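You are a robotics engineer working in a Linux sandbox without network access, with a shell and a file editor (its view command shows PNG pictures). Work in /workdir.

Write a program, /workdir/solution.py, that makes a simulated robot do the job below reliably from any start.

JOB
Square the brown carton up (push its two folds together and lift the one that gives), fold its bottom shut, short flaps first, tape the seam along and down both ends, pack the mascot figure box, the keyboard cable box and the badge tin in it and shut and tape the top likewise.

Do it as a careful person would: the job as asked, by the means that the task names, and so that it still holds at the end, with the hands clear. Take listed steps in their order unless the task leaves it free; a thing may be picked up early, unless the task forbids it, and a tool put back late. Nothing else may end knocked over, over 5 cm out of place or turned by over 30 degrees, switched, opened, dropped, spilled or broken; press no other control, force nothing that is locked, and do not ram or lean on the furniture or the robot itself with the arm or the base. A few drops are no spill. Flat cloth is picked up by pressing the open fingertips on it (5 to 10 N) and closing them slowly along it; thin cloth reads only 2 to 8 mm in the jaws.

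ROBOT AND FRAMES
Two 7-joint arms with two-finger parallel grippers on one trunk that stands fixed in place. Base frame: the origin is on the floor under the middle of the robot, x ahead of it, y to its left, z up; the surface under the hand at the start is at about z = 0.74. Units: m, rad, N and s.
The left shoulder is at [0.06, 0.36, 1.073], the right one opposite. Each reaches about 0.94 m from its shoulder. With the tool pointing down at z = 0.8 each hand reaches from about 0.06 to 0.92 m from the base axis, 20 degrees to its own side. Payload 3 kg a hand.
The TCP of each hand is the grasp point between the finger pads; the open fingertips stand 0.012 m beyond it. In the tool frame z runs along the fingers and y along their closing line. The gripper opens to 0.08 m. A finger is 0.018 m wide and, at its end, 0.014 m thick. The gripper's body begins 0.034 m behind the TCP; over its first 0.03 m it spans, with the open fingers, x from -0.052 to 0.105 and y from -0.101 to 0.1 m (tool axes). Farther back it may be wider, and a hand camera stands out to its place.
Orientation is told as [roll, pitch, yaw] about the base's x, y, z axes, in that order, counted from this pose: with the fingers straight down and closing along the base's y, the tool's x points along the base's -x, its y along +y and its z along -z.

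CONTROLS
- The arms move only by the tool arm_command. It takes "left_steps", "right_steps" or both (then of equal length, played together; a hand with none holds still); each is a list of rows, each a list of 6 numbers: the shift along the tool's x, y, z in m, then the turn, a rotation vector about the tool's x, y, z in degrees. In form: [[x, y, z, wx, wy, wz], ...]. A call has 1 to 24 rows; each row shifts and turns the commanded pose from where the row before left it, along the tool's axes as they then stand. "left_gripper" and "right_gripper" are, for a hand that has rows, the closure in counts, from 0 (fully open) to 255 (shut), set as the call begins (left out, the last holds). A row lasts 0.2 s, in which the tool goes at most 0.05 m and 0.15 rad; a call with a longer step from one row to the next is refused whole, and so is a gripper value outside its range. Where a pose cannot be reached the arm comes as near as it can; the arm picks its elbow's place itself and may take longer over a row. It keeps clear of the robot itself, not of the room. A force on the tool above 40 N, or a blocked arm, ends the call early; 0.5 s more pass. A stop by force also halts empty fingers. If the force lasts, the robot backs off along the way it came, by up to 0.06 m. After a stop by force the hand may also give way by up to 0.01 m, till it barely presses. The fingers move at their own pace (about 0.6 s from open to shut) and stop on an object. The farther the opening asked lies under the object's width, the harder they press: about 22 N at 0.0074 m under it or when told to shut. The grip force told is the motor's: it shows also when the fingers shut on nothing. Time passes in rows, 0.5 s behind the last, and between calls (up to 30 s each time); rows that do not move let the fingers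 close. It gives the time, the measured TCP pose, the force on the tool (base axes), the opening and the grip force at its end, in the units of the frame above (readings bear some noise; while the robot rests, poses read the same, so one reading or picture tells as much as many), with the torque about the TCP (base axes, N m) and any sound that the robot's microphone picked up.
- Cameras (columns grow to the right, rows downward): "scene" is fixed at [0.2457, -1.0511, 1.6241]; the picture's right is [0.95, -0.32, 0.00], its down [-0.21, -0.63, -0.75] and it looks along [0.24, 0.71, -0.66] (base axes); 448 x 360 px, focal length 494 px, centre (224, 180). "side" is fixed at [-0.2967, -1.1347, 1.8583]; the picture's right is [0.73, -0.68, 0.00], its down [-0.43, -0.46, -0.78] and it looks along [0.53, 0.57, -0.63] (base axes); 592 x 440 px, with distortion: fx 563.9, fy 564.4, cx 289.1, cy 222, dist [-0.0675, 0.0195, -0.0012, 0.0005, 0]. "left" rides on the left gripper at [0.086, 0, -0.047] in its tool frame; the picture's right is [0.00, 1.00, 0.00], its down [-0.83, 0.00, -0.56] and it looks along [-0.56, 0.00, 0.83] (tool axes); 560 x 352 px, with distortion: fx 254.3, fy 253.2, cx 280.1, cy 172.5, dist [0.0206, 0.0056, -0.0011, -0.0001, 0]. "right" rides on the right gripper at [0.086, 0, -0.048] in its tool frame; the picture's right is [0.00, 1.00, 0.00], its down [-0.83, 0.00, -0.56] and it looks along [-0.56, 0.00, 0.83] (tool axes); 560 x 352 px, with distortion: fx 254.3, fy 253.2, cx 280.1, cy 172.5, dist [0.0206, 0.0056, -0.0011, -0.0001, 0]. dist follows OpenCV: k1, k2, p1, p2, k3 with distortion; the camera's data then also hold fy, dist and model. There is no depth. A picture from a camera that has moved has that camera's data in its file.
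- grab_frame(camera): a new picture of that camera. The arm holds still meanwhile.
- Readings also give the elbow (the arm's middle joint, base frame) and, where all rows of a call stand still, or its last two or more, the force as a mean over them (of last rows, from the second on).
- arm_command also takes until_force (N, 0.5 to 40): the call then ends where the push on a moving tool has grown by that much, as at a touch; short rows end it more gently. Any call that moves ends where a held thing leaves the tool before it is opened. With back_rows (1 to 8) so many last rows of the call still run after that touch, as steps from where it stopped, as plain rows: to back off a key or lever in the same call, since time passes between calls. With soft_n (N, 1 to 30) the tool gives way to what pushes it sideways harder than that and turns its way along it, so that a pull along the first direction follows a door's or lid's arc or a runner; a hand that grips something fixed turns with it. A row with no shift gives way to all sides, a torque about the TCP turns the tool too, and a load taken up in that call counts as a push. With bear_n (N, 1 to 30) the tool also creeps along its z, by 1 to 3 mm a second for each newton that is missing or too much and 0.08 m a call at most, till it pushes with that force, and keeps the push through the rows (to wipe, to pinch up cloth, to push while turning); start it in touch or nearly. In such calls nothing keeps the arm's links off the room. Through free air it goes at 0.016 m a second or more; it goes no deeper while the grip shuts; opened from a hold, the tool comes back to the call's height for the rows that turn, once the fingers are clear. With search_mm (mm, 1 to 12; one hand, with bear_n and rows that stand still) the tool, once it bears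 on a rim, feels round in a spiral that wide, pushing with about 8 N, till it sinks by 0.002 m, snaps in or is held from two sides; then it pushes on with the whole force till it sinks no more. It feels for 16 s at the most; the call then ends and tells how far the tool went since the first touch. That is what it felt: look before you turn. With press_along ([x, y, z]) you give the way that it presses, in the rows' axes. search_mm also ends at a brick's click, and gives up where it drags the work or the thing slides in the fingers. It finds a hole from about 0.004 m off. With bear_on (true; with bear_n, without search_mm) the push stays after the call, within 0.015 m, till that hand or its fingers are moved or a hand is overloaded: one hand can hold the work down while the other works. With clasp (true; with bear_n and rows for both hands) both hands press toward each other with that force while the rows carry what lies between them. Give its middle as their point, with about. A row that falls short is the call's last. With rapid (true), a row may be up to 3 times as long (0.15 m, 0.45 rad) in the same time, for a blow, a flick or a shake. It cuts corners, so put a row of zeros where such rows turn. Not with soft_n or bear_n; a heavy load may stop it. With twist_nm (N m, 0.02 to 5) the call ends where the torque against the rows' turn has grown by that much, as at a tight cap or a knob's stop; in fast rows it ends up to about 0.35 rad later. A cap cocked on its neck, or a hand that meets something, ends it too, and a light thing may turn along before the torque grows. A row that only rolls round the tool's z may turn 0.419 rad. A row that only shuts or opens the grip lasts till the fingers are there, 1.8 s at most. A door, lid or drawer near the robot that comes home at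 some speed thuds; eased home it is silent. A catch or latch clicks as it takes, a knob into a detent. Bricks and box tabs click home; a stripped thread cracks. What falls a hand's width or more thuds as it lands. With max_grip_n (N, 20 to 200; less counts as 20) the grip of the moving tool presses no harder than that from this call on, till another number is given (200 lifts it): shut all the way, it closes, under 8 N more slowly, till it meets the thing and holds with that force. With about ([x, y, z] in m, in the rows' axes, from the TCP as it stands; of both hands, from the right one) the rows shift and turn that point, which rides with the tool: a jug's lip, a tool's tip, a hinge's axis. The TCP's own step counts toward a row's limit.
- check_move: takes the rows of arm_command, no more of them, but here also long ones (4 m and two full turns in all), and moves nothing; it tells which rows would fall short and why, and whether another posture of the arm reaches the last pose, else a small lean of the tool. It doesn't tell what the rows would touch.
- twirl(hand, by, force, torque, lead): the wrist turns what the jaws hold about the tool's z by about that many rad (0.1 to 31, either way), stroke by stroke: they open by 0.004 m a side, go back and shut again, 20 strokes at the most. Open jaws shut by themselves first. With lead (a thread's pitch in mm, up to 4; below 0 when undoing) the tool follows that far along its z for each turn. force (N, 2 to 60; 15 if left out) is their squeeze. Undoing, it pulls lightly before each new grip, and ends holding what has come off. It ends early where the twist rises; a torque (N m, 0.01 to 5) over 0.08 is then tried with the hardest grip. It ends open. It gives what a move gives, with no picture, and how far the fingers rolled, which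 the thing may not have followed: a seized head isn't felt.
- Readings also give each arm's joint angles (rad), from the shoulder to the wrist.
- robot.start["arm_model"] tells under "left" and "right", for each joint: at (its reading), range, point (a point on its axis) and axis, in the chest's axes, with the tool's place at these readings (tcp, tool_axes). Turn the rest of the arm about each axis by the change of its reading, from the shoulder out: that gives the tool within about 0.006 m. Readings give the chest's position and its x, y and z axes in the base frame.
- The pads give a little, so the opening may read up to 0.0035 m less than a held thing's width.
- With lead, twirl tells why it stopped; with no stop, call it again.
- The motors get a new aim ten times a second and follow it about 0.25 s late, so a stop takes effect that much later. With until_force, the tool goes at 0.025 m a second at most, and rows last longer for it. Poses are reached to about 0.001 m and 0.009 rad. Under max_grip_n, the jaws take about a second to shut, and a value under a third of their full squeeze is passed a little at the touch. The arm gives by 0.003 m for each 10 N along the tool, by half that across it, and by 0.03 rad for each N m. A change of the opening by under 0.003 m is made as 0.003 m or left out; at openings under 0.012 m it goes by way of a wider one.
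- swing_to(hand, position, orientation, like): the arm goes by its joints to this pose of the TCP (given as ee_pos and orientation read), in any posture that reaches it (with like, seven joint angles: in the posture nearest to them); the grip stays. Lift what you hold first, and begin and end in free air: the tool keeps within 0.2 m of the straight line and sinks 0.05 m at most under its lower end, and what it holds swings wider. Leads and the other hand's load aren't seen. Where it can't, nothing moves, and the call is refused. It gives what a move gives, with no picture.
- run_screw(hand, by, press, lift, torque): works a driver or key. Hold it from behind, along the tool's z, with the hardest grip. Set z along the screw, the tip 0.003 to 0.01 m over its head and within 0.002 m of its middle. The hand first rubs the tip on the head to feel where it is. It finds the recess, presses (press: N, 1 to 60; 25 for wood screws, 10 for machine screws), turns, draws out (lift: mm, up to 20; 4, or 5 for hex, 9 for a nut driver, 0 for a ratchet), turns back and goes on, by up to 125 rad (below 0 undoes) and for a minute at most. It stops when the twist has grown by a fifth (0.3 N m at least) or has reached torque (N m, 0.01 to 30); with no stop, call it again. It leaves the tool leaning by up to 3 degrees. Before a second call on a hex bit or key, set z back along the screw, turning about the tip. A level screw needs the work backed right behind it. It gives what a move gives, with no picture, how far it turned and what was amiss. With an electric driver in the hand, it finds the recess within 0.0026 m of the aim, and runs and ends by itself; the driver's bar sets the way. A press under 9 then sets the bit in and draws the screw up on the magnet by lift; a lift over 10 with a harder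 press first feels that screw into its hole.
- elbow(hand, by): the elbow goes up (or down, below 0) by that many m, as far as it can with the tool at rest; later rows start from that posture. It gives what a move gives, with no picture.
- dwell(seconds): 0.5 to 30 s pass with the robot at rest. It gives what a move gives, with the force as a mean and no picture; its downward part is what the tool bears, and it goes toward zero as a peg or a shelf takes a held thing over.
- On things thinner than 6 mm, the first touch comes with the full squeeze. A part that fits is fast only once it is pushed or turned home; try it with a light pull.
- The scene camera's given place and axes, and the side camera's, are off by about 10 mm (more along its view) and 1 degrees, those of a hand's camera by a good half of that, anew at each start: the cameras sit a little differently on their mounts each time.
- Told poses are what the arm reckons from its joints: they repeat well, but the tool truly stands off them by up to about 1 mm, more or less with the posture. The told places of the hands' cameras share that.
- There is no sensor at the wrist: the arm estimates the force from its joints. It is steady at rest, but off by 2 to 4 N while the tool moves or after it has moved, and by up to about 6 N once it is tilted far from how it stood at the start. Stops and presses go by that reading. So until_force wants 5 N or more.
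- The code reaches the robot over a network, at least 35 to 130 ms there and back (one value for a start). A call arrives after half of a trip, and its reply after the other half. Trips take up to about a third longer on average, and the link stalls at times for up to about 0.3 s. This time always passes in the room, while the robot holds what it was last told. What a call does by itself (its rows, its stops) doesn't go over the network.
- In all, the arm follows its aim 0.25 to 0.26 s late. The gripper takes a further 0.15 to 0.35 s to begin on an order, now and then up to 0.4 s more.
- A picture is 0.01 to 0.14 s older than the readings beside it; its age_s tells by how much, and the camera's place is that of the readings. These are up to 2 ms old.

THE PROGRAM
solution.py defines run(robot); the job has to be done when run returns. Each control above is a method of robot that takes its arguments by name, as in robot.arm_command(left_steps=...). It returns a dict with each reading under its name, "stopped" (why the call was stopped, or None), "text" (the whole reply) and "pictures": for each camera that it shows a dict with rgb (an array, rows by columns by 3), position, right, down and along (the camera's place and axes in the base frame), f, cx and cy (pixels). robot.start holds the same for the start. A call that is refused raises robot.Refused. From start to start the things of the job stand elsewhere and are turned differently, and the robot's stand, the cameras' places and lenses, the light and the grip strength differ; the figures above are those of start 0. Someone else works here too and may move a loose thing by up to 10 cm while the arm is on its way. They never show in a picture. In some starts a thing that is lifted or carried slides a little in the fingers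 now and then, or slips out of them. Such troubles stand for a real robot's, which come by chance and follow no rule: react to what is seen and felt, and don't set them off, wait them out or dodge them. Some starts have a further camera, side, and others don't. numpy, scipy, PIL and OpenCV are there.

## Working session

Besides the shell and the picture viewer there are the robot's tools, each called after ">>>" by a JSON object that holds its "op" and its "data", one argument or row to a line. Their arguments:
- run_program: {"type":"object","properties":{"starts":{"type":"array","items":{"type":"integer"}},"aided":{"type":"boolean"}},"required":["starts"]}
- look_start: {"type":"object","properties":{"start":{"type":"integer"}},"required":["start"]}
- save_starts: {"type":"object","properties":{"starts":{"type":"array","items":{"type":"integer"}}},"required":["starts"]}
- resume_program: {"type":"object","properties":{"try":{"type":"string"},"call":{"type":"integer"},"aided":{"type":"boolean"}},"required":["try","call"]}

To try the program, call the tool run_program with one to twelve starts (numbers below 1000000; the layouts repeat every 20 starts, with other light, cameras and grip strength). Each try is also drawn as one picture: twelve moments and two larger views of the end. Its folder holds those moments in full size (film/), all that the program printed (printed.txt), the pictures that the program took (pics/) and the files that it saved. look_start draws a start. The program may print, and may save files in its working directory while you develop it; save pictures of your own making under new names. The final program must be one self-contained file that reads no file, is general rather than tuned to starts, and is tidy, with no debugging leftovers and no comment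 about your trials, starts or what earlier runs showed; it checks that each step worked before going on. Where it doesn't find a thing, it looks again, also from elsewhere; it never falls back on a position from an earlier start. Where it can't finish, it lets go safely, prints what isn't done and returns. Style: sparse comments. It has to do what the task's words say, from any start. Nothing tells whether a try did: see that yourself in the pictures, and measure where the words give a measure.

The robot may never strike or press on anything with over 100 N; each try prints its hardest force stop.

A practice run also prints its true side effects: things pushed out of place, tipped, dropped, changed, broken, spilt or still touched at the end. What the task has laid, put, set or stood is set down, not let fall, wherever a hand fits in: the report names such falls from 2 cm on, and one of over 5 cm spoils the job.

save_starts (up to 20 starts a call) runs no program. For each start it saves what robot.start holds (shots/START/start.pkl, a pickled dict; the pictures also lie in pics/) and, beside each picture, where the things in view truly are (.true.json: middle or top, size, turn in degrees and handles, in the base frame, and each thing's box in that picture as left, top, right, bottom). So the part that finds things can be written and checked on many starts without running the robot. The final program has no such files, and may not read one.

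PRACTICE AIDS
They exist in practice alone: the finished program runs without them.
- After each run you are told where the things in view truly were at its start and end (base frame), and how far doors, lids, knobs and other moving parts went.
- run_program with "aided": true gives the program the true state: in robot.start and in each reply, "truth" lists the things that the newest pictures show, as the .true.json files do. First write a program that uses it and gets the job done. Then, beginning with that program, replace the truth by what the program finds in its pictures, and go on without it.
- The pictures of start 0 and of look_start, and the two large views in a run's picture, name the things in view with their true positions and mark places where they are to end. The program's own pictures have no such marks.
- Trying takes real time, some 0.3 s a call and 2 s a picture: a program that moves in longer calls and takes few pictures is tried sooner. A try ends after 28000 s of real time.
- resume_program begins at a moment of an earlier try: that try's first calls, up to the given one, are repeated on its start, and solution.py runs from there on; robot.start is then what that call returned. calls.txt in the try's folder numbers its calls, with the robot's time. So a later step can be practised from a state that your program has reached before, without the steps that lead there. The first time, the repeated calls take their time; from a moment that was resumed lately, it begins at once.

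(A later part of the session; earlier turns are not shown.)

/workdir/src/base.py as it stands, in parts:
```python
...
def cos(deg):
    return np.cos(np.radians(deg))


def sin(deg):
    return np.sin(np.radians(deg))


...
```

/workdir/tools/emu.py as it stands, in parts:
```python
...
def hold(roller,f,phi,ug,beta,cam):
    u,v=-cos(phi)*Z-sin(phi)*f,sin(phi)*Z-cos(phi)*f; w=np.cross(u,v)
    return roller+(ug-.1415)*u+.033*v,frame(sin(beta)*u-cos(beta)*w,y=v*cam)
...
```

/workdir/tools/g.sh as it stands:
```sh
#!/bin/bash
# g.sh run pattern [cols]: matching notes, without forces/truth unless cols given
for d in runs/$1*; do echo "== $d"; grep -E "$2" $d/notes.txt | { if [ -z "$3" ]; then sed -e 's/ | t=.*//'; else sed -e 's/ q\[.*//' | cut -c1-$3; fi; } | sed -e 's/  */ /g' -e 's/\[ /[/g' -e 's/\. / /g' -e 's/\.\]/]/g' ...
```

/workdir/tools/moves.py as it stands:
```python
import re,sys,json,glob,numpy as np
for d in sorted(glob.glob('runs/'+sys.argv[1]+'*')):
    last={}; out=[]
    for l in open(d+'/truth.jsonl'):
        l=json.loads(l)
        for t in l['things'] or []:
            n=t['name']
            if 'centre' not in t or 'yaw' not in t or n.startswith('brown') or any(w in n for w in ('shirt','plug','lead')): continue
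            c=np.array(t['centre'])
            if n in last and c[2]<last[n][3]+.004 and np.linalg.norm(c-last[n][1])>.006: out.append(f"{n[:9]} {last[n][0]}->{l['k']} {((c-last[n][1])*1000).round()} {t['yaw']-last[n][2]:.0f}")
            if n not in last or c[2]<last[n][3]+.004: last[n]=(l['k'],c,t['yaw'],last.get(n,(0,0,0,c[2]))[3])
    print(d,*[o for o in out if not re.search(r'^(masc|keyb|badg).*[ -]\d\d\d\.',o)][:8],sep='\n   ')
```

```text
truly, parts that move: brown carton back top flap turns from 90 (shut) to 0 (open) degrees: 0 at the start, -0.2 to 90.3 on the way, 90.3 at the end; brown carton back wall turns from 90 (shut) to 0 (open) degrees: 178 at the start, 45 to 178 on the way, 90.1 at the end; brown carton front top flap turns from 90 (shut) to 0 (open) degrees: 0 at the start, -0.1 to 90.3 on the way, 90.3 at the end; brown carton right wall turns from 90 (shut) to 0 (open) degrees: 2 at the start, 2 to 135 on the way, 89.9 at the end; brown carton left top flap turns from 90 (shut) to 0 (open) degrees: 0 at the start, -3.7 to 119.9 on the way, 90 at the end; brown carton right bottom flap turns from 90 (shut) to 0 (open) degrees: -0 at the start, -0 to 121.3 on the way, 89.7 at the end; brown carton back bottom flap turns from 90 (shut) to 0 (open) degrees: 0 at the start, 0 to 90.3 on the way, 90 at the end; brown carton left wall turns from 90 (shut) to 0 (open) degrees: 2 at the start, 2 to 135 on the way, 89.9 at the end
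Could not tape the bottom: stopped in row 4 (right hand): the held thing left the tool; the commanded pose is now the measured one
Done

start 26: the program ran to its end; ended at 1288 s after 773 calls; force stops 1, the hardest at 42 N; side effects: none; picture: runs/074_start26/film.png
truly, at the start (base frame, m): brown carton middle [0.564, -0.187, 0.742], turned -114.0 degrees; mascot figure box middle [0.735, 0.062, 0.767], turned -90.0 degrees; brown carton inside top [0.523, -0.169, 0.818], turned -114.0 degrees; keyboard cable box middle [0.64, 0.068, 0.762], turned -94.0 degrees; badge tin middle [0.545, 0.075, 0.761], turned -94.0 degrees; brown carton back bottom flap middle [0.421, -0.287, 0.751], turned to 0.0 degrees (shut 90.0, open 0.0); brown carton back wall middle [0.502, -0.323, 0.751], turned to 178.0 degrees (shut 90.0, open 0.0); brown carton right bottom flap middle [0.412, -0.316, 0.744], turned to -0.0 degrees (shut 90.0, open 0.0); brown carton right wall middle [0.489, -0.351, 0.744], turned to 2.0 degrees (shut 90.0, open 0.0); brown carton front bottom flap middle [0.483, -0.15, 0.742], turned to 0.0 degrees (shut 90.0, open 0.0); prize board middle [0.64, 0.068, 0.743], turned -94.0 degrees; brown carton back top flap middle [0.583, -0.36, 0.751], turned to 0.0 degrees (shut 90.0, open 0.0); brown carton left bottom flap middle [0.499, -0.124, 0.748], turned to 0.0 degrees (shut 90.0, open 0.0); brown carton right top flap middle [0.567, -0.386, 0.744], turned to -0.0 degrees (shut 90.0, open 0.0); brown carton left wall middle [0.576, -0.159, 0.748], turned to 2.0 degrees (shut 90.0, open 0.0); brown carton front top flap middle [0.645, -0.223, 0.742], turned to 0.0 degrees (shut 90.0, open 0.0)
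truly, at the end (base frame, m): brown carton middle [0.457, -0.197, 0.792], turned 123.0 degrees; mascot figure box middle [0.523, -0.127, 0.767], turned -147.0 degrees; brown carton inside top [0.521, -0.156, 0.748], turned 123.0 degrees; keyboard cable box middle [0.555, -0.172, 0.763], turned -148.0 degrees; brown carton right top flap middle [0.484, -0.098, 0.839], turned to 90.0 degrees (shut 90.0, open 0.0); brown carton back top flap middle [0.554, -0.135, 0.843], turned to 90.3 degrees (shut 90.0, open 0.0); brown carton front top flap middle [0.489, -0.177, 0.843], turned to 90.3 degrees (shut 90.0, open 0.0); brown carton right wall middle [0.463, -0.066, 0.792], turned to 89.9 degrees (shut 90.0, open 0.0); brown carton left top flap middle [0.558, -0.213, 0.839], turned to 90.0 degrees (shut 90.0, open 0.0); brown carton back wall middle [0.586, -0.114, 0.792], turned to 90.1 degrees (shut 90.0, open 0.0); brown carton right bottom flap middle [0.484, -0.098, 0.745], turned to 89.7 degrees (shut 90.0, open 0.0); brown carton back bottom flap middle [0.554, -0.135, 0.742], turned to 90.0 degrees (shut 90.0, open 0.0); brown carton front bottom flap middle [0.489, -0.177, 0.742], turned to 90.0 degrees (shut 90.0, open 0.0); brown carton left wall middle [0.579, -0.245, 0.792], turned to 89.9 degrees (shut 90.0, open 0.0); red tape gun middle [0.615, -0.527, 0.769], turned 9.0 degrees; brown carton left bottom flap middle [0.558, -0.213, 0.745], turned to 89.7 degrees (shut 90.0, open 0.0)
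truly, parts that move: brown carton back bottom flap turns from 90 (shut) to 0 (open) degrees: 0 at the start, 0 to 90.3 on the way, 90 at the end; brown carton back wall turns from 90 (shut) to 0 (open) degrees: 178 at the start, 45 to 178 on the way, 90.1 at the end; brown carton right bottom flap turns from 90 (shut) to 0 (open) degrees: -0 at the start, -0 to 122.2 on the way, 89.7 at the end; brown carton right wall turns from 90 (shut) to 0 (open) degrees: 2 at the start, 2 to 135 on the way, 89.9 at the end; brown carton front bottom flap turns from 90 (shut) to 0 (open) degrees: 0 at the start, -2 to 90.3 on the way, 90 at the end; brown carton back top flap turns from 90 (shut) to 0 (open) degrees: 0 at the start, -2 to 90.3 on the way, 90.3 at the end; brown carton left bottom flap turns from 90 (shut) to 0 (open) degrees: 0 at the start, 0 to 117.4 on the way, 89.7 at the end; brown carton right top flap turns from 90 (shut) to 0 (open) degrees: -0 at the start, -4.4 to 133.6 on the way, 90 at the end
Could not tape the bottom: the tape gun has slipped out
Could not tape the top: stopped in row 12 (right hand): the force on the tool passed its limit at 42 N (the readings are from after the stop); the commanded pose is now the measured one
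Could not tape the top: the tape gun has slipped out
Could not tape the top: the tape gun has slipped out
Could not tape the top: the tape gun has slipped out
NOT DONE tapeT

start 28: the program ran to its end; ended at 1020 s after 621 calls; force stops 1, the hardest at 42 N; side effects: none; picture: runs/074_start28/film.png
truly, at the start (base frame, m): mascot figure box middle [0.667, 0.139, 0.767], turned -80.0 degrees; brown carton inside top [0.367, -0.13, 0.818], turned -76.0 degrees; keyboard cable box middle [0.573, 0.13, 0.762], turned -84.0 degrees; badge tin middle [0.478, 0.12, 0.761], turned -84.0 degrees; prize board middle [0.573, 0.13, 0.743], turned -84.0 degrees; purple lead middle [0.605, 0.345, 0.743]; blue lead middle [0.684, 0.345, 0.743]; field recorder middle [0.83, 0.235, 0.77], turned -90.0 degrees; brown carton back wall middle [0.447, -0.264, 0.751], turned to 178.0 degrees (shut 90.0, open 0.0); brown carton back top flap middle [0.533, -0.243, 0.751], turned to 0.0 degrees (shut 90.0, open 0.0); brown carton back bottom flap middle [0.361, -0.286, 0.751], turned to 0.0 degrees (shut 90.0, open 0.0); headphone amp middle [0.83, 0.365, 0.777], turned -90.0 degrees; brown carton left wall middle [0.403, -0.09, 0.748], turned to 2.0 degrees (shut 90.0, open 0.0); brown carton front top flap middle [0.496, -0.097, 0.742], turned to 0.0 degrees (shut 90.0, open 0.0); brown carton front bottom flap middle [0.324, -0.141, 0.742], turned to 0.0 degrees (shut 90.0, open 0.0); brown carton left top flap middle [0.485, -0.069, 0.748], turned to 0.0 degrees (shut 90.0, open 0.0)
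truly, at the end (base frame, m): brown carton middle [0.417, -0.188, 0.792], turned 123.0 degrees; mascot figure box middle [0.482, -0.177, 0.768], turned 33.0 degrees; brown carton inside top [0.481, -0.146, 0.748], turned 123.0 degrees; keyboard cable box middle [0.448, -0.135, 0.763], turned 33.0 degrees; badge tin middle [0.444, -0.162, 0.799], turned -2.0 degrees; red tape gun middle [0.514, -0.496, 0.769], turned -1.0 degrees; prize board middle [0.573, 0.13, 0.743], turned -84.0 degrees; purple lead middle [0.605, 0.345, 0.743]; brown carton left top flap middle [0.519, -0.204, 0.839], turned to 89.9 degrees (shut 90.0, open 0.0); brown carton left wall middle [0.54, -0.236, 0.792], turned to 89.9 degrees (shut 90.0, open 0.0); purple t-shirt middle [0.713, -0.662, 0.784], its own corners (two of the hem, then the upper outer ends) [[0.705, -0.568, 0.743], [0.731, -0.672, 0.742], [0.584, -0.581, 0.752], [0.772, -0.593, 0.741]], the middle of its top edge [0.681, -0.772, 0.745], 12% lying open; brown carton right top flap middle [0.444, -0.089, 0.839], turned to 89.9 degrees (shut 90.0, open 0.0); brown carton right wall middle [0.423, -0.057, 0.792], turned to 89.9 degrees (shut 90.0, open 0.0); brown carton front top flap middle [0.449, -0.167, 0.843], turned to 90.2 degrees (shut 90.0, open 0.0); blue lead middle [0.684, 0.345, 0.743]; purple plug middle [0.584, 0.484, 0.745], turned 0.0 degrees
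truly, parts that move: brown carton back wall turns from 90 (shut) to 0 (open) degrees: 178 at the start, 45 to 178 on the way, 90.1 at the end; brown carton back top flap turns from 90 (shut) to 0 (open) degrees: 0 at the start, -0.2 to 90.3 on the way, 90.2 at the end; brown carton back bottom flap turns from 90 (shut) to 0 (open) degrees: 0 at the start, 0 to 90.3 on the way, 89.9 at the end; brown carton left wall turns from 90 (shut) to 0 (open) degrees: 2 at the start, 2 to 135 on the way, 89.9 at the end; brown carton front top flap turns from 90 (shut) to 0 (open) degrees: 0 at the start, -0.4 to 90.3 on the way, 90.2 at the end; brown carton front bottom flap turns from 90 (shut) to 0 (open) degrees: 0 at the start, -2.1 to 90.3 on the way, 90 at the end; brown carton left top flap turns from 90 (shut) to 0 (open) degrees: 0 at the start, -4.4 to 127.7 on the way, 89.9 at the end; brown carton left bottom flap turns from 90 (shut) to 0 (open) degrees: 0 at the start, 0 to 119.1 on the way, 89.7 at the end
Could not tape the top: stopped in row 12 (right hand): the force on the tool passed its limit at 42 N (the readings are from after the stop); the commanded pose is now the measured one
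Done

start 29: the program ran to its end; ended at 1151 s after 684 calls; force stops 2, the hardest at 44 N; side effects: none; picture: runs/074_start29/film.png
truly, at the start (base frame, m): mascot figure box middle [0.589, 0.063, 0.767], turned -87.0 degrees; brown carton inside top [0.405, -0.173, 0.818], turned -105.0 degrees; keyboard cable box middle [0.494, 0.065, 0.762], turned -91.0 degrees; badge tin middle [0.399, 0.067, 0.761], turned -91.0 degrees; field recorder middle [0.83, 0.185, 0.77], turned -90.0 degrees; blue lead middle [0.684, 0.295, 0.743]; brown carton back top flap middle [0.497, -0.351, 0.751], turned to 0.0 degrees (shut 90.0, open 0.0); purple lead middle [0.605, 0.295, 0.743]; prize board middle [0.494, 0.065, 0.743], turned -91.0 degrees; brown carton back wall middle [0.411, -0.329, 0.751], turned to 178.0 degrees (shut 90.0, open 0.0); brown carton right top flap middle [0.485, -0.379, 0.744], turned to -0.0 degrees (shut 90.0, open 0.0); brown carton front top flap middle [0.534, -0.206, 0.742], turned to 0.0 degrees (shut 90.0, open 0.0); headphone amp middle [0.83, 0.315, 0.777], turned -90.0 degrees; brown carton left top flap middle [0.538, -0.176, 0.748], turned to 0.0 degrees (shut 90.0, open 0.0); brown carton right wall middle [0.403, -0.358, 0.744], turned to 2.0 degrees (shut 90.0, open 0.0); brown carton left wall middle [0.456, -0.155, 0.748], turned to 2.0 degrees (shut 90.0, open 0.0)
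truly, at the end (base frame, m): brown carton middle [0.439, -0.228, 0.792], turned 123.0 degrees; mascot figure box middle [0.502, -0.215, 0.767], turned 33.0 degrees; brown carton inside top [0.503, -0.186, 0.748], turned 123.0 degrees; keyboard cable box middle [0.467, -0.17, 0.763], turned 32.0 degrees; badge tin middle [0.458, -0.193, 0.798], turned -11.0 degrees; red tape gun middle [0.531, -0.534, 0.769], turned 3.0 degrees; brown carton left top flap middle [0.541, -0.244, 0.839], turned to 89.9 degrees (shut 90.0, open 0.0); purple lead middle [0.605, 0.295, 0.743]; brown carton left wall middle [0.562, -0.276, 0.792], turned to 89.9 degrees (shut 90.0, open 0.0); prize board middle [0.494, 0.065, 0.743], turned -91.0 degrees; brown carton front top flap middle [0.471, -0.207, 0.843], turned to 90.2 degrees (shut 90.0, open 0.0); purple plug middle [0.584, 0.435, 0.745], turned 0.0 degrees; blue lead middle [0.684, 0.295, 0.743]; brown carton back top flap middle [0.535, -0.165, 0.843], turned to 90.2 degrees (shut 90.0, open 0.0); purple plug middle [0.626, 0.435, 0.745], turned 0.0 degrees; purple t-shirt middle [0.713, -0.711, 0.784], its own corners (two of the hem, then the upper outer ends) [[0.705, -0.618, 0.743], [0.731, -0.722, 0.742], [0.584, -0.631, 0.752], [0.772, -0.643, 0.741]], the middle of its top edge [0.681, -0.822, 0.745], 12% lying open
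truly, parts that move: brown carton back top flap turns from 90 (shut) to 0 (open) degrees: 0 at the start, -0.6 to 90.3 on the way, 90.2 at the end; brown carton back wall turns from 90 (shut) to 0 (open) degrees: 178 at the start, 45 to 178 on the way, 90.1 at the end; brown carton right top flap turns from 90 (shut) to 0 (open) degrees: -0 at the start, -1 to 111.6 on the way, 89.9 at the end; brown carton front top flap turns from 90 (shut) to 0 (open) degrees: 0 at the start, -2.1 to 90.3 on the way, 90.2 at the end; brown carton left top flap turns from 90 (shut) to 0 (open) degrees: 0 at the start, -3.7 to 123 on the way, 89.9 at the end; brown carton right wall turns from 90 (shut) to 0 (open) degrees: 2 at the start, 2 to 135 on the way, 89.9 at the end; brown carton left wall turns from 90 (shut) to 0 (open) degrees: 2 at the start, 2 to 135 on the way, 89.9 at the end; brown carton back bottom flap turns from 90 (shut) to 0 (open) degrees: 0 at the start, 0 to 90.3 on the way, 90 at the end
Could not tape the top: stopped in row 12 (right hand): the force on the tool passed its limit at 44 N (the readings are from after the stop); the commanded pose is now the measured one
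Could not tape the top: stopped in row 12 (right hand): the force on the tool passed its limit at 42 N (the readings are from after the stop); the commanded pose is now the measured one
Done

start 31: the program ran to its end; ended at 1125 s after 672 calls; force stops 0; side effects: none; picture: runs/074_start31/film.png
truly, at the start (base frame, m): brown carton middle [0.544, -0.07, 0.742], turned -32.0 degrees; mascot figure box middle [0.696, 0.164, 0.767], turned -92.0 degrees; brown carton inside top [0.52, -0.107, 0.818], turned -32.0 degrees; keyboard cable box middle [0.602, 0.173, 0.762], turned -96.0 degrees; badge tin middle [0.507, 0.182, 0.761], turned -96.0 degrees; prize board middle [0.602, 0.173, 0.743], turned -96.0 degrees; purple lead middle [0.705, 0.395, 0.743]; brown carton left bottom flap middle [0.473, -0.125, 0.748], turned to 0.0 degrees (shut 90.0, open 0.0); brown carton front bottom flap middle [0.496, -0.145, 0.742], turned to 0.0 degrees (shut 90.0, open 0.0); brown carton left wall middle [0.519, -0.054, 0.748], turned to 2.0 degrees (shut 90.0, open 0.0); brown carton back bottom flap middle [0.623, -0.225, 0.751], turned to 0.0 degrees (shut 90.0, open 0.0); blue lead middle [0.784, 0.395, 0.743]; brown carton back wall middle [0.671, -0.15, 0.751], turned to 178.0 degrees (shut 90.0, open 0.0); brown carton left top flap middle [0.564, 0.018, 0.748], turned to 0.0 degrees (shut 90.0, open 0.0); purple plug middle [0.684, 0.534, 0.745], turned 0.0 degrees; brown carton right bottom flap middle [0.651, -0.238, 0.744], turned to -0.0 degrees (shut 90.0, open 0.0)
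truly, at the end (base frame, m): brown carton middle [0.505, -0.187, 0.792], turned 123.0 degrees; mascot figure box middle [0.568, -0.173, 0.767], turned 33.0 degrees; brown carton inside top [0.569, -0.145, 0.748], turned 123.0 degrees; keyboard cable box middle [0.533, -0.128, 0.763], turned 33.0 degrees; badge tin middle [0.525, -0.151, 0.798], turned -13.0 degrees; red tape gun middle [0.568, -0.42, 0.769], turned 11.0 degrees; prize board middle [0.602, 0.173, 0.743], turned -96.0 degrees; brown carton left top flap middle [0.607, -0.202, 0.839], turned to 89.9 degrees (shut 90.0, open 0.0); brown carton right wall middle [0.511, -0.055, 0.792], turned to 89.9 degrees (shut 90.0, open 0.0); brown carton right top flap middle [0.532, -0.087, 0.839], turned to 89.9 degrees (shut 90.0, open 0.0); brown carton front top flap middle [0.537, -0.166, 0.843], turned to 90.2 degrees (shut 90.0, open 0.0); brown carton left wall middle [0.628, -0.234, 0.792], turned to 89.9 degrees (shut 90.0, open 0.0)
truly, parts that move: brown carton left bottom flap turns from 90 (shut) to 0 (open) degrees: 0 at the start, 0 to 120.1 on the way, 89.7 at the end; brown carton front bottom flap turns from 90 (shut) to 0 (open) degrees: 0 at the start, -2.1 to 90.3 on the way, 90 at the end; brown carton left wall turns from 90 (shut) to 0 (open) degrees: 2 at the start, 2 to 135 on the way, 89.9 at the end; brown carton back bottom flap turns from 90 (shut) to 0 (open) degrees: 0 at the start, 0 to 90.3 on the way, 90 at the end; brown carton back wall turns from 90 (shut) to 0 (open) degrees: 178 at the start, 45 to 178 on the way, 90.1 at the end; brown carton left top flap turns from 90 (shut) to 0 (open) degrees: 0 at the start, -3.5 to 119.3 on the way, 89.9 at the end; brown carton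 right bottom flap turns from 90 (shut) to 0 (open) degrees: -0 at the start, -0.1 to 123.1 on the way, 89.7 at the end; brown carton front top flap turns from 90 (shut) to 0 (open) degrees: 0 at the start, -2 to 90.3 on the way, 90.2 at the end
Could not tape the top: stopped in row 4 (right hand): the held thing left the tool; the commanded pose is now the measured one
Could not tape the top: right hand out of reach, approached as far as the arm can
Could not tape the top: right hand out of reach, approached as far as the arm can
Done
```

```bash
cd /workdir; tools/g.sh 074 "placed" | grep -v == | awk '{print substr($3,1,4), $NF}' | tr -d ']' | sort | awk '{a[$1]=a[$1]" "$2} END{for(k in a)print k,a[k]}'; python3 tools/moves.py 074 | grep -v "^runs" | cut -c1-60 | head -30; tools/g.sh 074 "STOP|TROUBLE|HEARD|REFUSED" | grep -v "TROUBLE stopped\|TROUBLE right hand out" | sed -e 's/stopped in//; s/; the commanded.*//; s/(the readings.*//; s/hand out of reach, approached as far as the arm can//' | cut -c1-130
```

```text
keyb   94.1 94.2 94.2 95.2 95.3 95.7 95.9 95.9
badg  139.3 139.9 140.2 140.8 142.9 143.5 143.6 143.8 87.2 87.2 87.3 87.6 87.8 87.9 88.1 88.4 88.8
masc   98.6 98.7 98.9 99.1 99.4 99.4 99.5 99.6
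   keyboard  357->368 [118.  58.   3.] -279
   mascot fi 512->526 [17. 27.  0.] 1
   mascot fi 527->540 [ 2. -7.  0.] 0
   mascot fi 541->569 [-1. -9.  0.] 1
   mascot fi 573->586 [ 34. -22.   0.] 31
   mascot fi 634->647 [-46.  69.   0.] -90
   mascot fi 648->661 [44.  3.  0.] -90
   mascot fi 421->434 [24. 44.  0.] 31
   keyboard  421->434 [-5. 33.  0.] -329
   mascot fi 482->495 [-59.  66.   0.] 270
   keyboard  482->495 [23. 54.  0.] 271
   mascot fi 496->509 [47.  1.  0.] -89
   keyboard  496->509 [ 36. -80.   0.] -90
   mascot fi 335->345 [ 1. -6.  0.] -1
   mascot fi 421->434 [37. 16.  0.] 32
   keyboard  421->434 [8. 5. 0.] 32
   mascot fi 482->495 [-47.  69.   0.] -91
   keyboard  482->495 [35. 57.  0.] -91
   mascot fi 496->509 [43.  5.  0.] -89
   keyboard  496->509 [ 31. -76.   0.] -89
   mascot fi 39->53 [5. 5. 0.] 2
   red tape  39->85 [ 1. -6.  0.] -2
   red tape  140->154 [-13.  -9.   0.] 0
   red tape  158->189 [14.  9.  0.] 0
   mascot fi 437->450 [ 3. 18.  0.] 34
   keyboard  437->450 [-28.   8.   0.] 34
   mascot fi 498->511 [-59.  63.   0.] -90
   keyboard  498->511 [20. 50.  0.] -90
   prize boa 491->511 [1. 7. 0.] 1
   mascot fi 512->525 [44.  5.  0.] -89
== runs/074_start20
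363 STOP  row 19 (left hand): the held thing left the tool
363 HEARD thud
== runs/074_start21
== runs/074_start23
521 STOP None ['right row 11 (row 11: joint 6 at its end (1 is at the shoulder)
547 STOP None ['right row 11 (row 11: joint 6 at its end (1 is at the shoulder)
573 STOP None ['right row 11 (row 11: joint 6 at its end (1 is at the shoulder)
599 STOP  row 24 (right hand): the held thing left the tool
674 TROUBLE the tape gun is not seen
== runs/074_start24
157 STOP  row 11 (right hand): the force on the tool passed its limit at 43 N 
205 STOP  row 11 (right hand): the force on the tool passed its limit at 44 N 
333 STOP  row 10 (right hand): the force on the tool passed its limit at 46 N 
381 STOP  row 10 (right hand): the force on the tool passed its limit at 43 N 
== runs/074_start25
141 STOP  row 4 (right hand): the held thing left the tool
== runs/074_start26
232 TROUBLE the tape gun has slipped out
612 STOP  row 12 (right hand): the force on the tool passed its limit at 42 N 
673 TROUBLE the tape gun has slipped out
721 TROUBLE the tape gun has slipped out
769 TROUBLE the tape gun has slipped out
== runs/074_start28
521 STOP  row 12 (right hand): the force on the tool passed its limit at 42 N 
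== runs/074_start29
536 STOP  row 12 (right hand): the force on the tool passed its limit at 44 N 
584 STOP  row 12 (right hand): the force on the tool passed its limit at 42 N 
== runs/074_start31
471 STOP  row 4 (right hand): the held thing left the tool
507 STOP None ['right row 6 (row 6: joint 6 at its end (1 is at the shoulder); 
609 STOP None ['right row 5 (row 5: joint 6 at its end (1 is at the shoulder); 
== runs/074_start35
591 STOP  row 4 (right hand): the held thing left the tool
```

```bash
cd /workdir && grep -E "placed badge" runs/074*/notes.txt | sed -e 's/ | t=[0-9]* / /; s/ C\[.*//; s/  */ /g; s/runs.074_start//; s/.notes.txt//; s/placed badge tin//' | cut -c1-80; cat > tools/w.sh <<'EOF'
#!/bin/bash
# w.sh run from to: notes between two calls, with right joints
awk -v a=$2 -v b=$3 '$1>=a && $1<=b && $2!="share" && $2!="ring"' runs/$1*/notes.txt | sed -e 's/ | t=[0-9]* F\[[^]]*\]/ F/' -e 's/ C\[\([^]]*\)\] \([-0-9.]*\).* q\[[^]]*\]/ C\2 q/' -e 's/  */ /g' -e 's/\[ /[/g' -e 's/\. / /g' -e 's/\.\]/]/g' -e 's/rip[rip, ]*rip/R/' -e 's/; the commanded[^[]*//' -e 's/hand out of reach, approached as far as the arm can//' | cut -c1-${4:-150}
EOF
chmod +x tools/w.sh; tools/w.sh 074_start24 128 160; tools/w.sh 074_start28 505 524;  tools/w.sh 074_start23 505 524
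```

```text
20:418  [-39.3 -3.1 143.8] F[-1. 0. 3.][-1. 1. -1.]
20:422  [-39.4 -3.6 143.6] F[-2. -2. 1.][-2. 1. 0.]
20:426  [-39.1 -3.1 143.5] F[-1. -4. 2.][-2. 2. 2.]
20:455  [-39.3 -3.3 140.2] F[ 0. -2. 2.][ 2. 2. -1.]
20:459  [-39.2 -2.9 139.9] F[-2. -1. 3.][ 1. 2. -1.]
20:463  [-39.5 -3.8 139.3] F[-0. -2. 3.][ 0. 2. -1.]
20:492  [-38.7 -3. 142.9] F[-1. -1. 2.][ 0. 0. -0.]
20:496  [-40.1 -4.4 140.8] F[ 0. -1. 0.][-1. 1. -2.]
20:501  [-39.1 -3.5 88.4] F[-1. -0. 3.][ 0. 0. -2.]
21:364  [-39.8 -4.8 87.3] F[1. 0. 0.][ 1. -0. 2.]
23:364  [-39.4 -3.6 87.6] F[-4. -1. 2.][ 4. -1. 1.]
25:380  [-39. -2.9 87.2] F[-1. 2. 2.][ 0. -1. 0.]
26:440  [-39.1 -1.5 87.2] F[ 2. -1. 0.][ 1. 0. -2.]
28:349  [-39.3 -5.3 88.1] F[-1. -1. 1.][-1. 2. -1.]
29:364  [-39. -5.8 88.8] F[3. 0. 0.][-0. -0. 0.]
31:390  [-39.8 -0.7 87.9] F[ 0. -0. 3.][ 1. 0. -0.]
35:421  [-39.1 -4.3 87.8] F[-2. 1. 1.][2. 1. 1.]
131 SPOT carton (0.495,-0.130,123) err 1,-2,-0.1 F[0 0 -1] C-57.0 q [0.1 -0.3 -0 2.3 -0 1.2 -1.3]
131 tape 0.039 0.000 F[0 0 -1] C-57.0 q [0.1 -0.3 -0 2.3 -0 1.2 -1.3]
131 taping (0.487,-0.124,123) 0.036 0.028 F[0 0 -1] C-57.0 q [0.1 -0.3 -0 2.3 -0 1.2 -1.3]
136 SPOT tape gun (0.434,-0.454,5) err 3,0,-0.1 F[0 -0 -0] C-57.0 q [-0.6 -0.4 0.4 3 1.2 0.3 1.7]
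140 HOLD 0 [26.4 0.8 -0 0 ] true [26.4 3.6 2.2] F[0 -0 2] C-57.0 q [-0.5 0.3 0.2 2.6 2.6 0.2 0.2]
144 HOLD 2 [28.9 2.7 -0 0.2] true [27.1 3.1 2.3] F[0 -0 -4] C-57.0 q [-0.7 -0.1 0.5 2.3 1.6 0.9 -1.6]
145 LATE (0.495,-0.131,123) 0.002 err -1,-2,-0.2 F[0 -0 -4] C-57.0 q [-0.7 -0.1 0.5 2.3 1.6 0.9 -1.6]
150 held [0.5 -0.4 7.5] F[1 2 -4] C-57.0 q [-0.7 -0.1 0.5 2.3 1.6 0.9 -1.6]
151 HOLD 2 [28.5 2.6 -0 0.2] true [26.7 2.2 2.4] F[1 2 -4] C-57.0 q [-0.7 -0.1 0.5 2.3 1.6 0.9 -1.6]
152 roll [-137 -48 -48] [-0.1 0.3 0.3] F[1 2 -4] C-57.0 q [-0.7 0.3 0.5 2.2 1.6 1 -1.5]
153 roll [-114 -30 -48] R [0.9 -3.9 0.3] F[5 -5 -5] C-57.0 q [-0.7 0.2 0.5 2.3 1.6 1 -1.5]
154 roll [-114 -6 -48] R [0.4 -4.1 -0.1] F[4 -4 -5] C-57.0 q [-0.7 0.2 0.5 2.3 1.6 1 -1.5]
156 roll [-106 4.5 -22 ] R [1.2 -4.9 3.6] F[6 -7 3] C-57.0 q [-0.6 -0.2 0.6 2.5 1.7 0.8 -1.7]
157 STOP stopped in row 11 (right hand): the force on the tool passed its limit at 43 N (the readings are from after the stop)[] F[1 1 -2] C-57.0 q [-
508 HOLD 2 [32.2 0 0 0.8] true [31 2.7 0.3] F[-4 3 -4] C-57.0 q [-0.1 -0 -0 2.4 1.6 0.8 -1.8]
509 LATE (0.478,-0.136,123) 0.002 err 3,1,0.1 F[-4 3 -4] C-57.0 q [-0.1 -0 -0 2.4 1.6 0.8 -1.8]
514 held [0.7 -0.1 7.2] F[-2 2 -6] C-57.0 q [-0.1 -0 -0 2.4 1.6 0.8 -1.8]
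515 HOLD 2 [32.1 0.2 0 0.6] true [30 2.9 1.1] F[-2 2 -6] C-57.0 q [-0.1 -0 -0 2.4 1.6 0.8 -1.8]
516 roll [-137 -48 -48] snap [-1 0.3 0.3] F[-2 4 -5] C-57.0 q [-0.2 0.4 -0.1 2.2 1.6 1.2 -1.6]
517 roll [-114 -30 -48] R [0.4 -2.8 -0.2] F[-1 -3 -7] C-57.0 q [-0.2 0.3 -0.1 2.3 1.6 1.1 -1.6]
518 roll [-114 -6 -48] R [0.2 -2.7 -0.1] F[0 -2 -5] C-57.0 q [-0.2 0.3 -0.1 2.3 1.6 1.1 -1.6]
520 roll [-106 4.5 -22 ] R [0.8 -3.8 2.8] F[4 -6 1] C-57.0 q [-0.1 -0.1 0 2.5 1.7 0.7 -1.9]
521 STOP stopped in row 12 (right hand): the force on the tool passed its limit at 42 N (the readings are from after the stop)[] F[-2 3 -7] C-57.0 q [
510 SPOT carton (0.500,-0.139,123) err 1,1,-0.3 F[2 1 1] C-57.0 q [0.1 -0.3 -0 2.3 0 1.2 -1.4]
510 tape 0.568 0.118 F[2 1 1] C-57.0 q [0.1 -0.3 -0 2.3 0 1.2 -1.4]
510 taping (0.498,-0.143,123) 0.039 0.042 F[2 1 1] C-57.0 q [0.1 -0.3 -0 2.3 0 1.2 -1.4]
515 SPOT tape gun (0.559,-0.465,6) err 3,-1,-0.2 F[3 -2 1] C-57.0 q [-0.7 -0.1 0.6 2.6 0.9 0.2 2 ]
519 HOLD 0 [24.6 0.7 -0 -1.1] true [26.7 3.6 2.1] F[2 -2 1] C-57.0 q [-1.2 0.8 1 2.5 0.9 -0.5 1.6]
521 STOP None ['right row 11 (row 11: joint 6 at its end (1 is at the shoulder); short by 0.009 m and 0.105 rad)'] F[4 -1 -4] C-57.0 q [-1.5 0.4 1.2 2
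523 HOLD 0 [25.8 0.6 -0 -1.1] true [27.7 3.3 2.4] F[3 2 -4] C-57.0 q [-1 0.4 0.9 2.6 0.9 -0.2 1.9]
```

```bash
cd /workdir && cat > tools/corner.py <<'EOF'
import re,glob,sys,numpy as np
t=np.array([np.cos(np.radians(123)),np.sin(np.radians(123)),0])
A=lambda s:np.array(s.split(),float)
for d in sorted(glob.glob('runs/'+sys.argv[1]+'*')):
    row=''
    for l in open(d+'/notes.txt'):
        F=re.search(r'F\[.*?\]\[(.*?)\]',l); F=A(F[1]); w=l.split()
        if w[1]=='HOLD' and w[2]=='2': F0=F; hold=re.findall(r'\[(.*?)\]',l)[:2]; row=f"{d[-2:]} {w[0]:>3} h{A(hold[0])[[0,1]]} t{A(hold[1])[[0,2]]}" if 'None' not in l else 'none'
        if w[1]=='roll':
            k,lag=map(A,re.findall(r'\[(.*?)\]',l)[:2]); dF=F-F0
            if k[0]>-130 and k[1]!=-30: row+=f" |{k[0]:.0f} {lag@t:.1f},{lag[2]:.1f} {dF@t:.0f},{dF[2]:.0f}"
        if w[1]=='STOP' and row: row+=' STOP'
        if w[1]=='parted': print(re.sub(r'\s+',' ',row.replace('[ ','['))); row=''
        if w[1]=='TROUBLE' and '|' in row: print(re.sub(r'\s+',' ',row)); row=''
EOF
python3 tools/corner.py 074 | cut -c1-125; tools/w.sh 074_start26 222 236 130
```

```text
20 164 h[25.5 -0.2] t[27.9 1.1] |-114 -3.3,-0.1 -8,-2 |-106 0.1,0.0 -2,5 |-50 0.0,1.0 -1,7 |30 0.2,0.6 0,9
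20 239 h[25.4 0.5] t[26.9 1.3] |-114 -3.0,0.4 -7,-2 |-106 -0.1,0.3 -0,6 |-50 0.9,1.5 1,7 |30 -0.3,1.6 2,8
20 607 h[25.5 -0.1] t[27.4 0.7] |-114 -3.5,1.0 -2,1 |-106 -0.4,0.5 2,4 |-50 0.3,1.0 1,11 |30 -0.5,1.2 1,8
20 682 h[25. 0.3] t[26.4 1.4] |-114 -3.2,0.1 -6,-1 |-106 -0.4,0.3 -1,2 |-50 -0.3,1.0 -1,9 |30 -0.3,1.0 -2,8
21 138 h[26.3 0.7] t[27.4 0.7] |-114 -4.5,-0.2 -9,-1 |-106 0.4,0.8 3,3 |-50 1.2,1.3 -1,8 |30 0.6,0.9 0,8
21 213 h[26.3 0.3] t[27. 1.2] |-114 -5.0,-0.1 -11,-1 |-106 0.2,0.6 -0,1 |-50 0.4,1.4 -2,5 |30 1.3,0.9 -2,7
21 455 h[26.5 -0.1] t[26.2 0.6] |-114 -5.0,-0.2 -9,1 |-106 0.1,0.6 1,4 |-50 -0.2,1.5 -1,7 |30 0.8,1.2 -1,10
21 530 h[26.4 0.9] t[26.9 1.2] |-114 -5.1,-0.0 -11,-1 |-106 0.3,0.4 -3,2 |-50 0.2,1.0 -3,5 |30 0.4,0.9 -3,5
23 138 h[25.1 -0.3] t[27. 1.3] |-114 -3.7,0.4 -9,-1 |-106 -0.2,-0.0 0,4 |-50 0.6,0.9 -2,8 |30 -0.4,0.7 -2,9
23 213 h[25. -0.2] t[26.1 1.2] |-114 -3.5,0.8 -8,-2 |-106 -0.1,0.1 -3,2 |-50 0.0,0.9 -2,5 |30 -0.0,0.7 -3,4
23 455 h[24.8 0.2] t[26.4 1.6] |-114 -4.0,0.2 -7,-1 |-106 0.2,-0.3 -1,6 |-50 0.5,0.5 -1,8 |30 0.2,0.3 -2,9
24 151 h[28.5 2.6] t[26.7 2.4] |-114 -3.7,-0.1 -7,-1 |-106 -4.8,3.6 -10,7 STOP
24 199 h[28.8 3. ] t[27.2 1.9] |-114 -4.0,0.3 -6,-1 |-106 -4.5,3.6 -9,8 STOP
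24 247 h[28.3 2.4] t[27.1 1.7] |-114 -3.0,0.5 -6,-2 |-106 -0.4,1.2 -1,5 |-50 0.9,2.4 -3,6 |30 0.7,2.2 -2,7
24 327 h[28.6 2.8] t[27.4 2.4] |-114 -2.5,0.2 -7,-1 |-106 -4.0,3.3 -11,8 STOP
24 375 h[28.6 2.7] t[26.7 2.5] |-114 -3.3,-0.0 -9,0 |-106 -3.6,4.1 -11,9 STOP
25 169 h[27.3 -0.7] t[26.2 0.4] |-114 -3.7,1.0 -9,-1 |-106 -0.2,0.9 -2,4 |-50 -0.5,1.8 -2,8 |30 -0.5,1.3 -3,7
25 244 h[27.1 -1.1] t[26.5 0.5] |-114 -3.3,1.1 -11,-1 |-106 -0.7,0.6 -3,4 |-50 -1.3,1.4 -2,6 |30 -1.0,1.3 -2,7
25 471 h[26.9 -1.4] t[26.4 -0.2] |-114 -3.7,0.4 -9,-1 |-106 -0.4,0.8 -1,1 |-50 -0.1,1.3 -2,5 |30 -0.1,1.6 -1,6
25 560 h[27. -1.1] t[26.3 -0.2] |-114 -3.7,0.6 -8,-1 |-106 -0.2,0.4 -1,4 |-50 0.4,1.6 0,7 |30 0.6,1.4 0,6
26 138 h[26.7 -0.3] t[25.5 -0.3] |-114 -3.5,0.4 -4,-3 |-106 -0.3,0.7 -1,5 |-50 -0.9,2.0 0,6 |30 -0.7,1.9 -2,7
26 213 h[26.7 -0. ] t[26.4 0.7] |-114 -3.2,-0.2 -6,-1 |-106 -4.3,2.4 -8,4 |-50 -4.2,0.3 -9,0
26 261 h[27.7 0.1] t[27.3 0.3] |-114 -3.4,0.5 -6,-1 |-106 -0.4,0.8 -1,4 |-50 -0.7,1.8 -1,6 |30 -0.3,1.8 -2,5
26 531 h[27.4 -0.2] t[26.8 -0.5] |-114 -3.8,0.8 -4,-1 |-106 -0.6,1.1 -1,4 |-50 -1.1,2.2 -1,5 |30 -1.1,2.0 -1,6
26 606 h[27. -0.3] t[25.7 0.1] |-114 -3.5,0.0 -6,0 |-106 -5.3,2.9 -9,8 STOP
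26 654 h[27.8 -0.3] t[26.2 0.1] |-114 -3.1,0.2 -8,-1 |-106 -3.9,0.9 -8,3 |-50 -4.0,0.6 -9,1
26 702 h[27.1 -0.2] t[25.6 0.5] |-114 -2.7,0.5 -7,0 |-106 -4.4,2.9 -8,6 |-50 -5.0,1.5 -9,2
26 750 h[26.9 -0.3] t[26.6 0.6] |-114 -2.9,-0.0 -5,-2 |-106 -4.4,3.1 -7,4 |-50 -5.0,1.2 -12,0
28 138 h[27.5 0. ] t[26.1 0.3] |-114 -2.8,0.6 -6,0 |-106 -0.6,1.0 2,7 |-50 -1.2,1.2 0,10 |30 -0.7,0.7 1,12
28 213 h[26.8 0.3] t[25.8 0.7] |-114 -3.2,0.5 -5,1 |-106 -0.7,1.5 -2,7 |-50 -0.9,1.9 0,9 |30 -0.6,1.5 -1,8
28 440 h[26.8 -0.2] t[25.6 0.7] |-114 -3.1,0.4 -4,0 |-106 -0.8,1.0 -2,5 |-50 -0.0,1.8 -1,8 |30 -0.4,1.6 -2,8
28 515 h[32.1 0.2] t[30. 1.1] |-114 -2.4,-0.1 -4,1 |-106 -3.6,2.8 -10,7 STOP
28 563 h[33. -0.1] t[31. 0.5] |-114 -3.0,-0.1 -7,0 |-106 -0.2,-0.0 -2,3 |-50 -0.1,1.2 -2,7 |30 -0.1,1.0 -2,7
29 138 h[26.2 1. ] t[27.2 1.6] |-114 -2.7,0.4 -7,-1 |-106 0.2,0.8 -1,4 |-50 0.8,1.6 0,7 |30 -0.2,1.3 0,7
29 213 h[25.9 1.1] t[25.6 1. ] |-114 -2.8,0.3 -6,-1 |-106 -0.1,1.7 0,7 |-50 -0.1,2.3 -1,7 |30 0.1,2.0 -1,8
29 455 h[25.9 1.4] t[26.8 1.6] |-114 -2.5,0.4 -5,-2 |-106 -0.0,1.0 -1,4 |-50 0.6,1.6 -1,6 |30 0.1,0.9 -1,7
29 530 h[26. 1.2] t[26.8 1. ] |-114 -2.2,-0.4 -5,-1 |-106 -3.5,3.6 -9,6 STOP
29 578 h[26.1 1.3] t[27.3 1.2] |-114 -2.0,-0.1 -6,-1 |-106 -2.8,3.4 -9,6 STOP
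29 626 h[26.3 1.1] t[27.8 1.3] |-114 -1.9,0.4 -6,1 |-106 0.6,1.3 -1,6 |-50 0.0,1.7 -1,8 |30 0.2,1.5 -1,7
31 164 h[27.3 1.6] t[25.8 1.4] |-114 -4.6,2.2 -11,0 |-106 -0.1,1.9 1,5 |-50 -0.1,2.3 -4,7 |30 -0.2,2.6 -3,7
31 239 h[27.4 1.3] t[26.5 1. ] |-114 -4.6,-0.1 -8,1 |-106 -0.4,1.1 1,5 |-50 0.2,1.4 -1,10 |30 -0.3,1.9 -2,9
31 499 h[27.5 1.1] t[26.9 1.8] |-114 -4.7,0.3 -7,-1 |-106 -0.1,1.0 0,4 |-50 0.3,2.3 -1,7 STOP
31 601 h[27.4 1.5] t[26.2 1.7] |-114 -4.8,1.8 -10,-2 |-106 0.3,1.6 -1,2 |-50 0.8,2.1 -2,5 STOP
35 193 h[27.7 0.9] t[27.1 1.1] |-114 -4.8,0.4 -8,-2 |-106 -0.9,0.6 -2,5 |-50 -0.2,2.1 -1,8 |30 -0.6,2.0 -2,8
35 268 h[27.2 0.4] t[26.4 0.9] |-114 -4.4,0.4 -8,-1 |-106 -0.3,0.9 0,3 |-50 -0.3,2.2 -1,7 |30 -0.9,2.2 -1,7
35 512 h[28.4 0.7] t[27.8 0.4] |-114 -4.4,0.4 -11,-1 |-106 -0.2,0.7 -1,6 |-50 -0.1,1.8 -1,8 |30 0.6,2.2 -2,9
35 621 h[27.7 0.5] t[27.1 0.7] |-114 -4.5,1.0 -9,0 |-106 -0.6,1.1 -1,9 |-50 -0.4,1.5 -2,11 |30 -0.2,1.8 -3,10
225 HOLD 0 [18.5 -5.1 -0 -0.2] true [17.4 -0.8 -5.2] F[-1 1 -4] C123.0 q [0.3 0.5 -0.6 2.3 1.6 0.4 1.4]
227 laid [-39.4 -22.2 35.6] F[0 -1 -3] C123.0 q [0.2 0.6 -0.5 2.2 1.5 0.4 1.5]
231 SPOT tape gun (0.616,-0.529,8) err 1,-1,0.4 F[0 1 0] C123.0 q [0.4 0.2 -0.8 2.4 1 0.4 1.8]
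232 TROUBLE the tape gun has slipped out F[0 0 -2] C123.0 q [-0.4 -0.4 -0 2.4 -0 1.1 -0.7]
```

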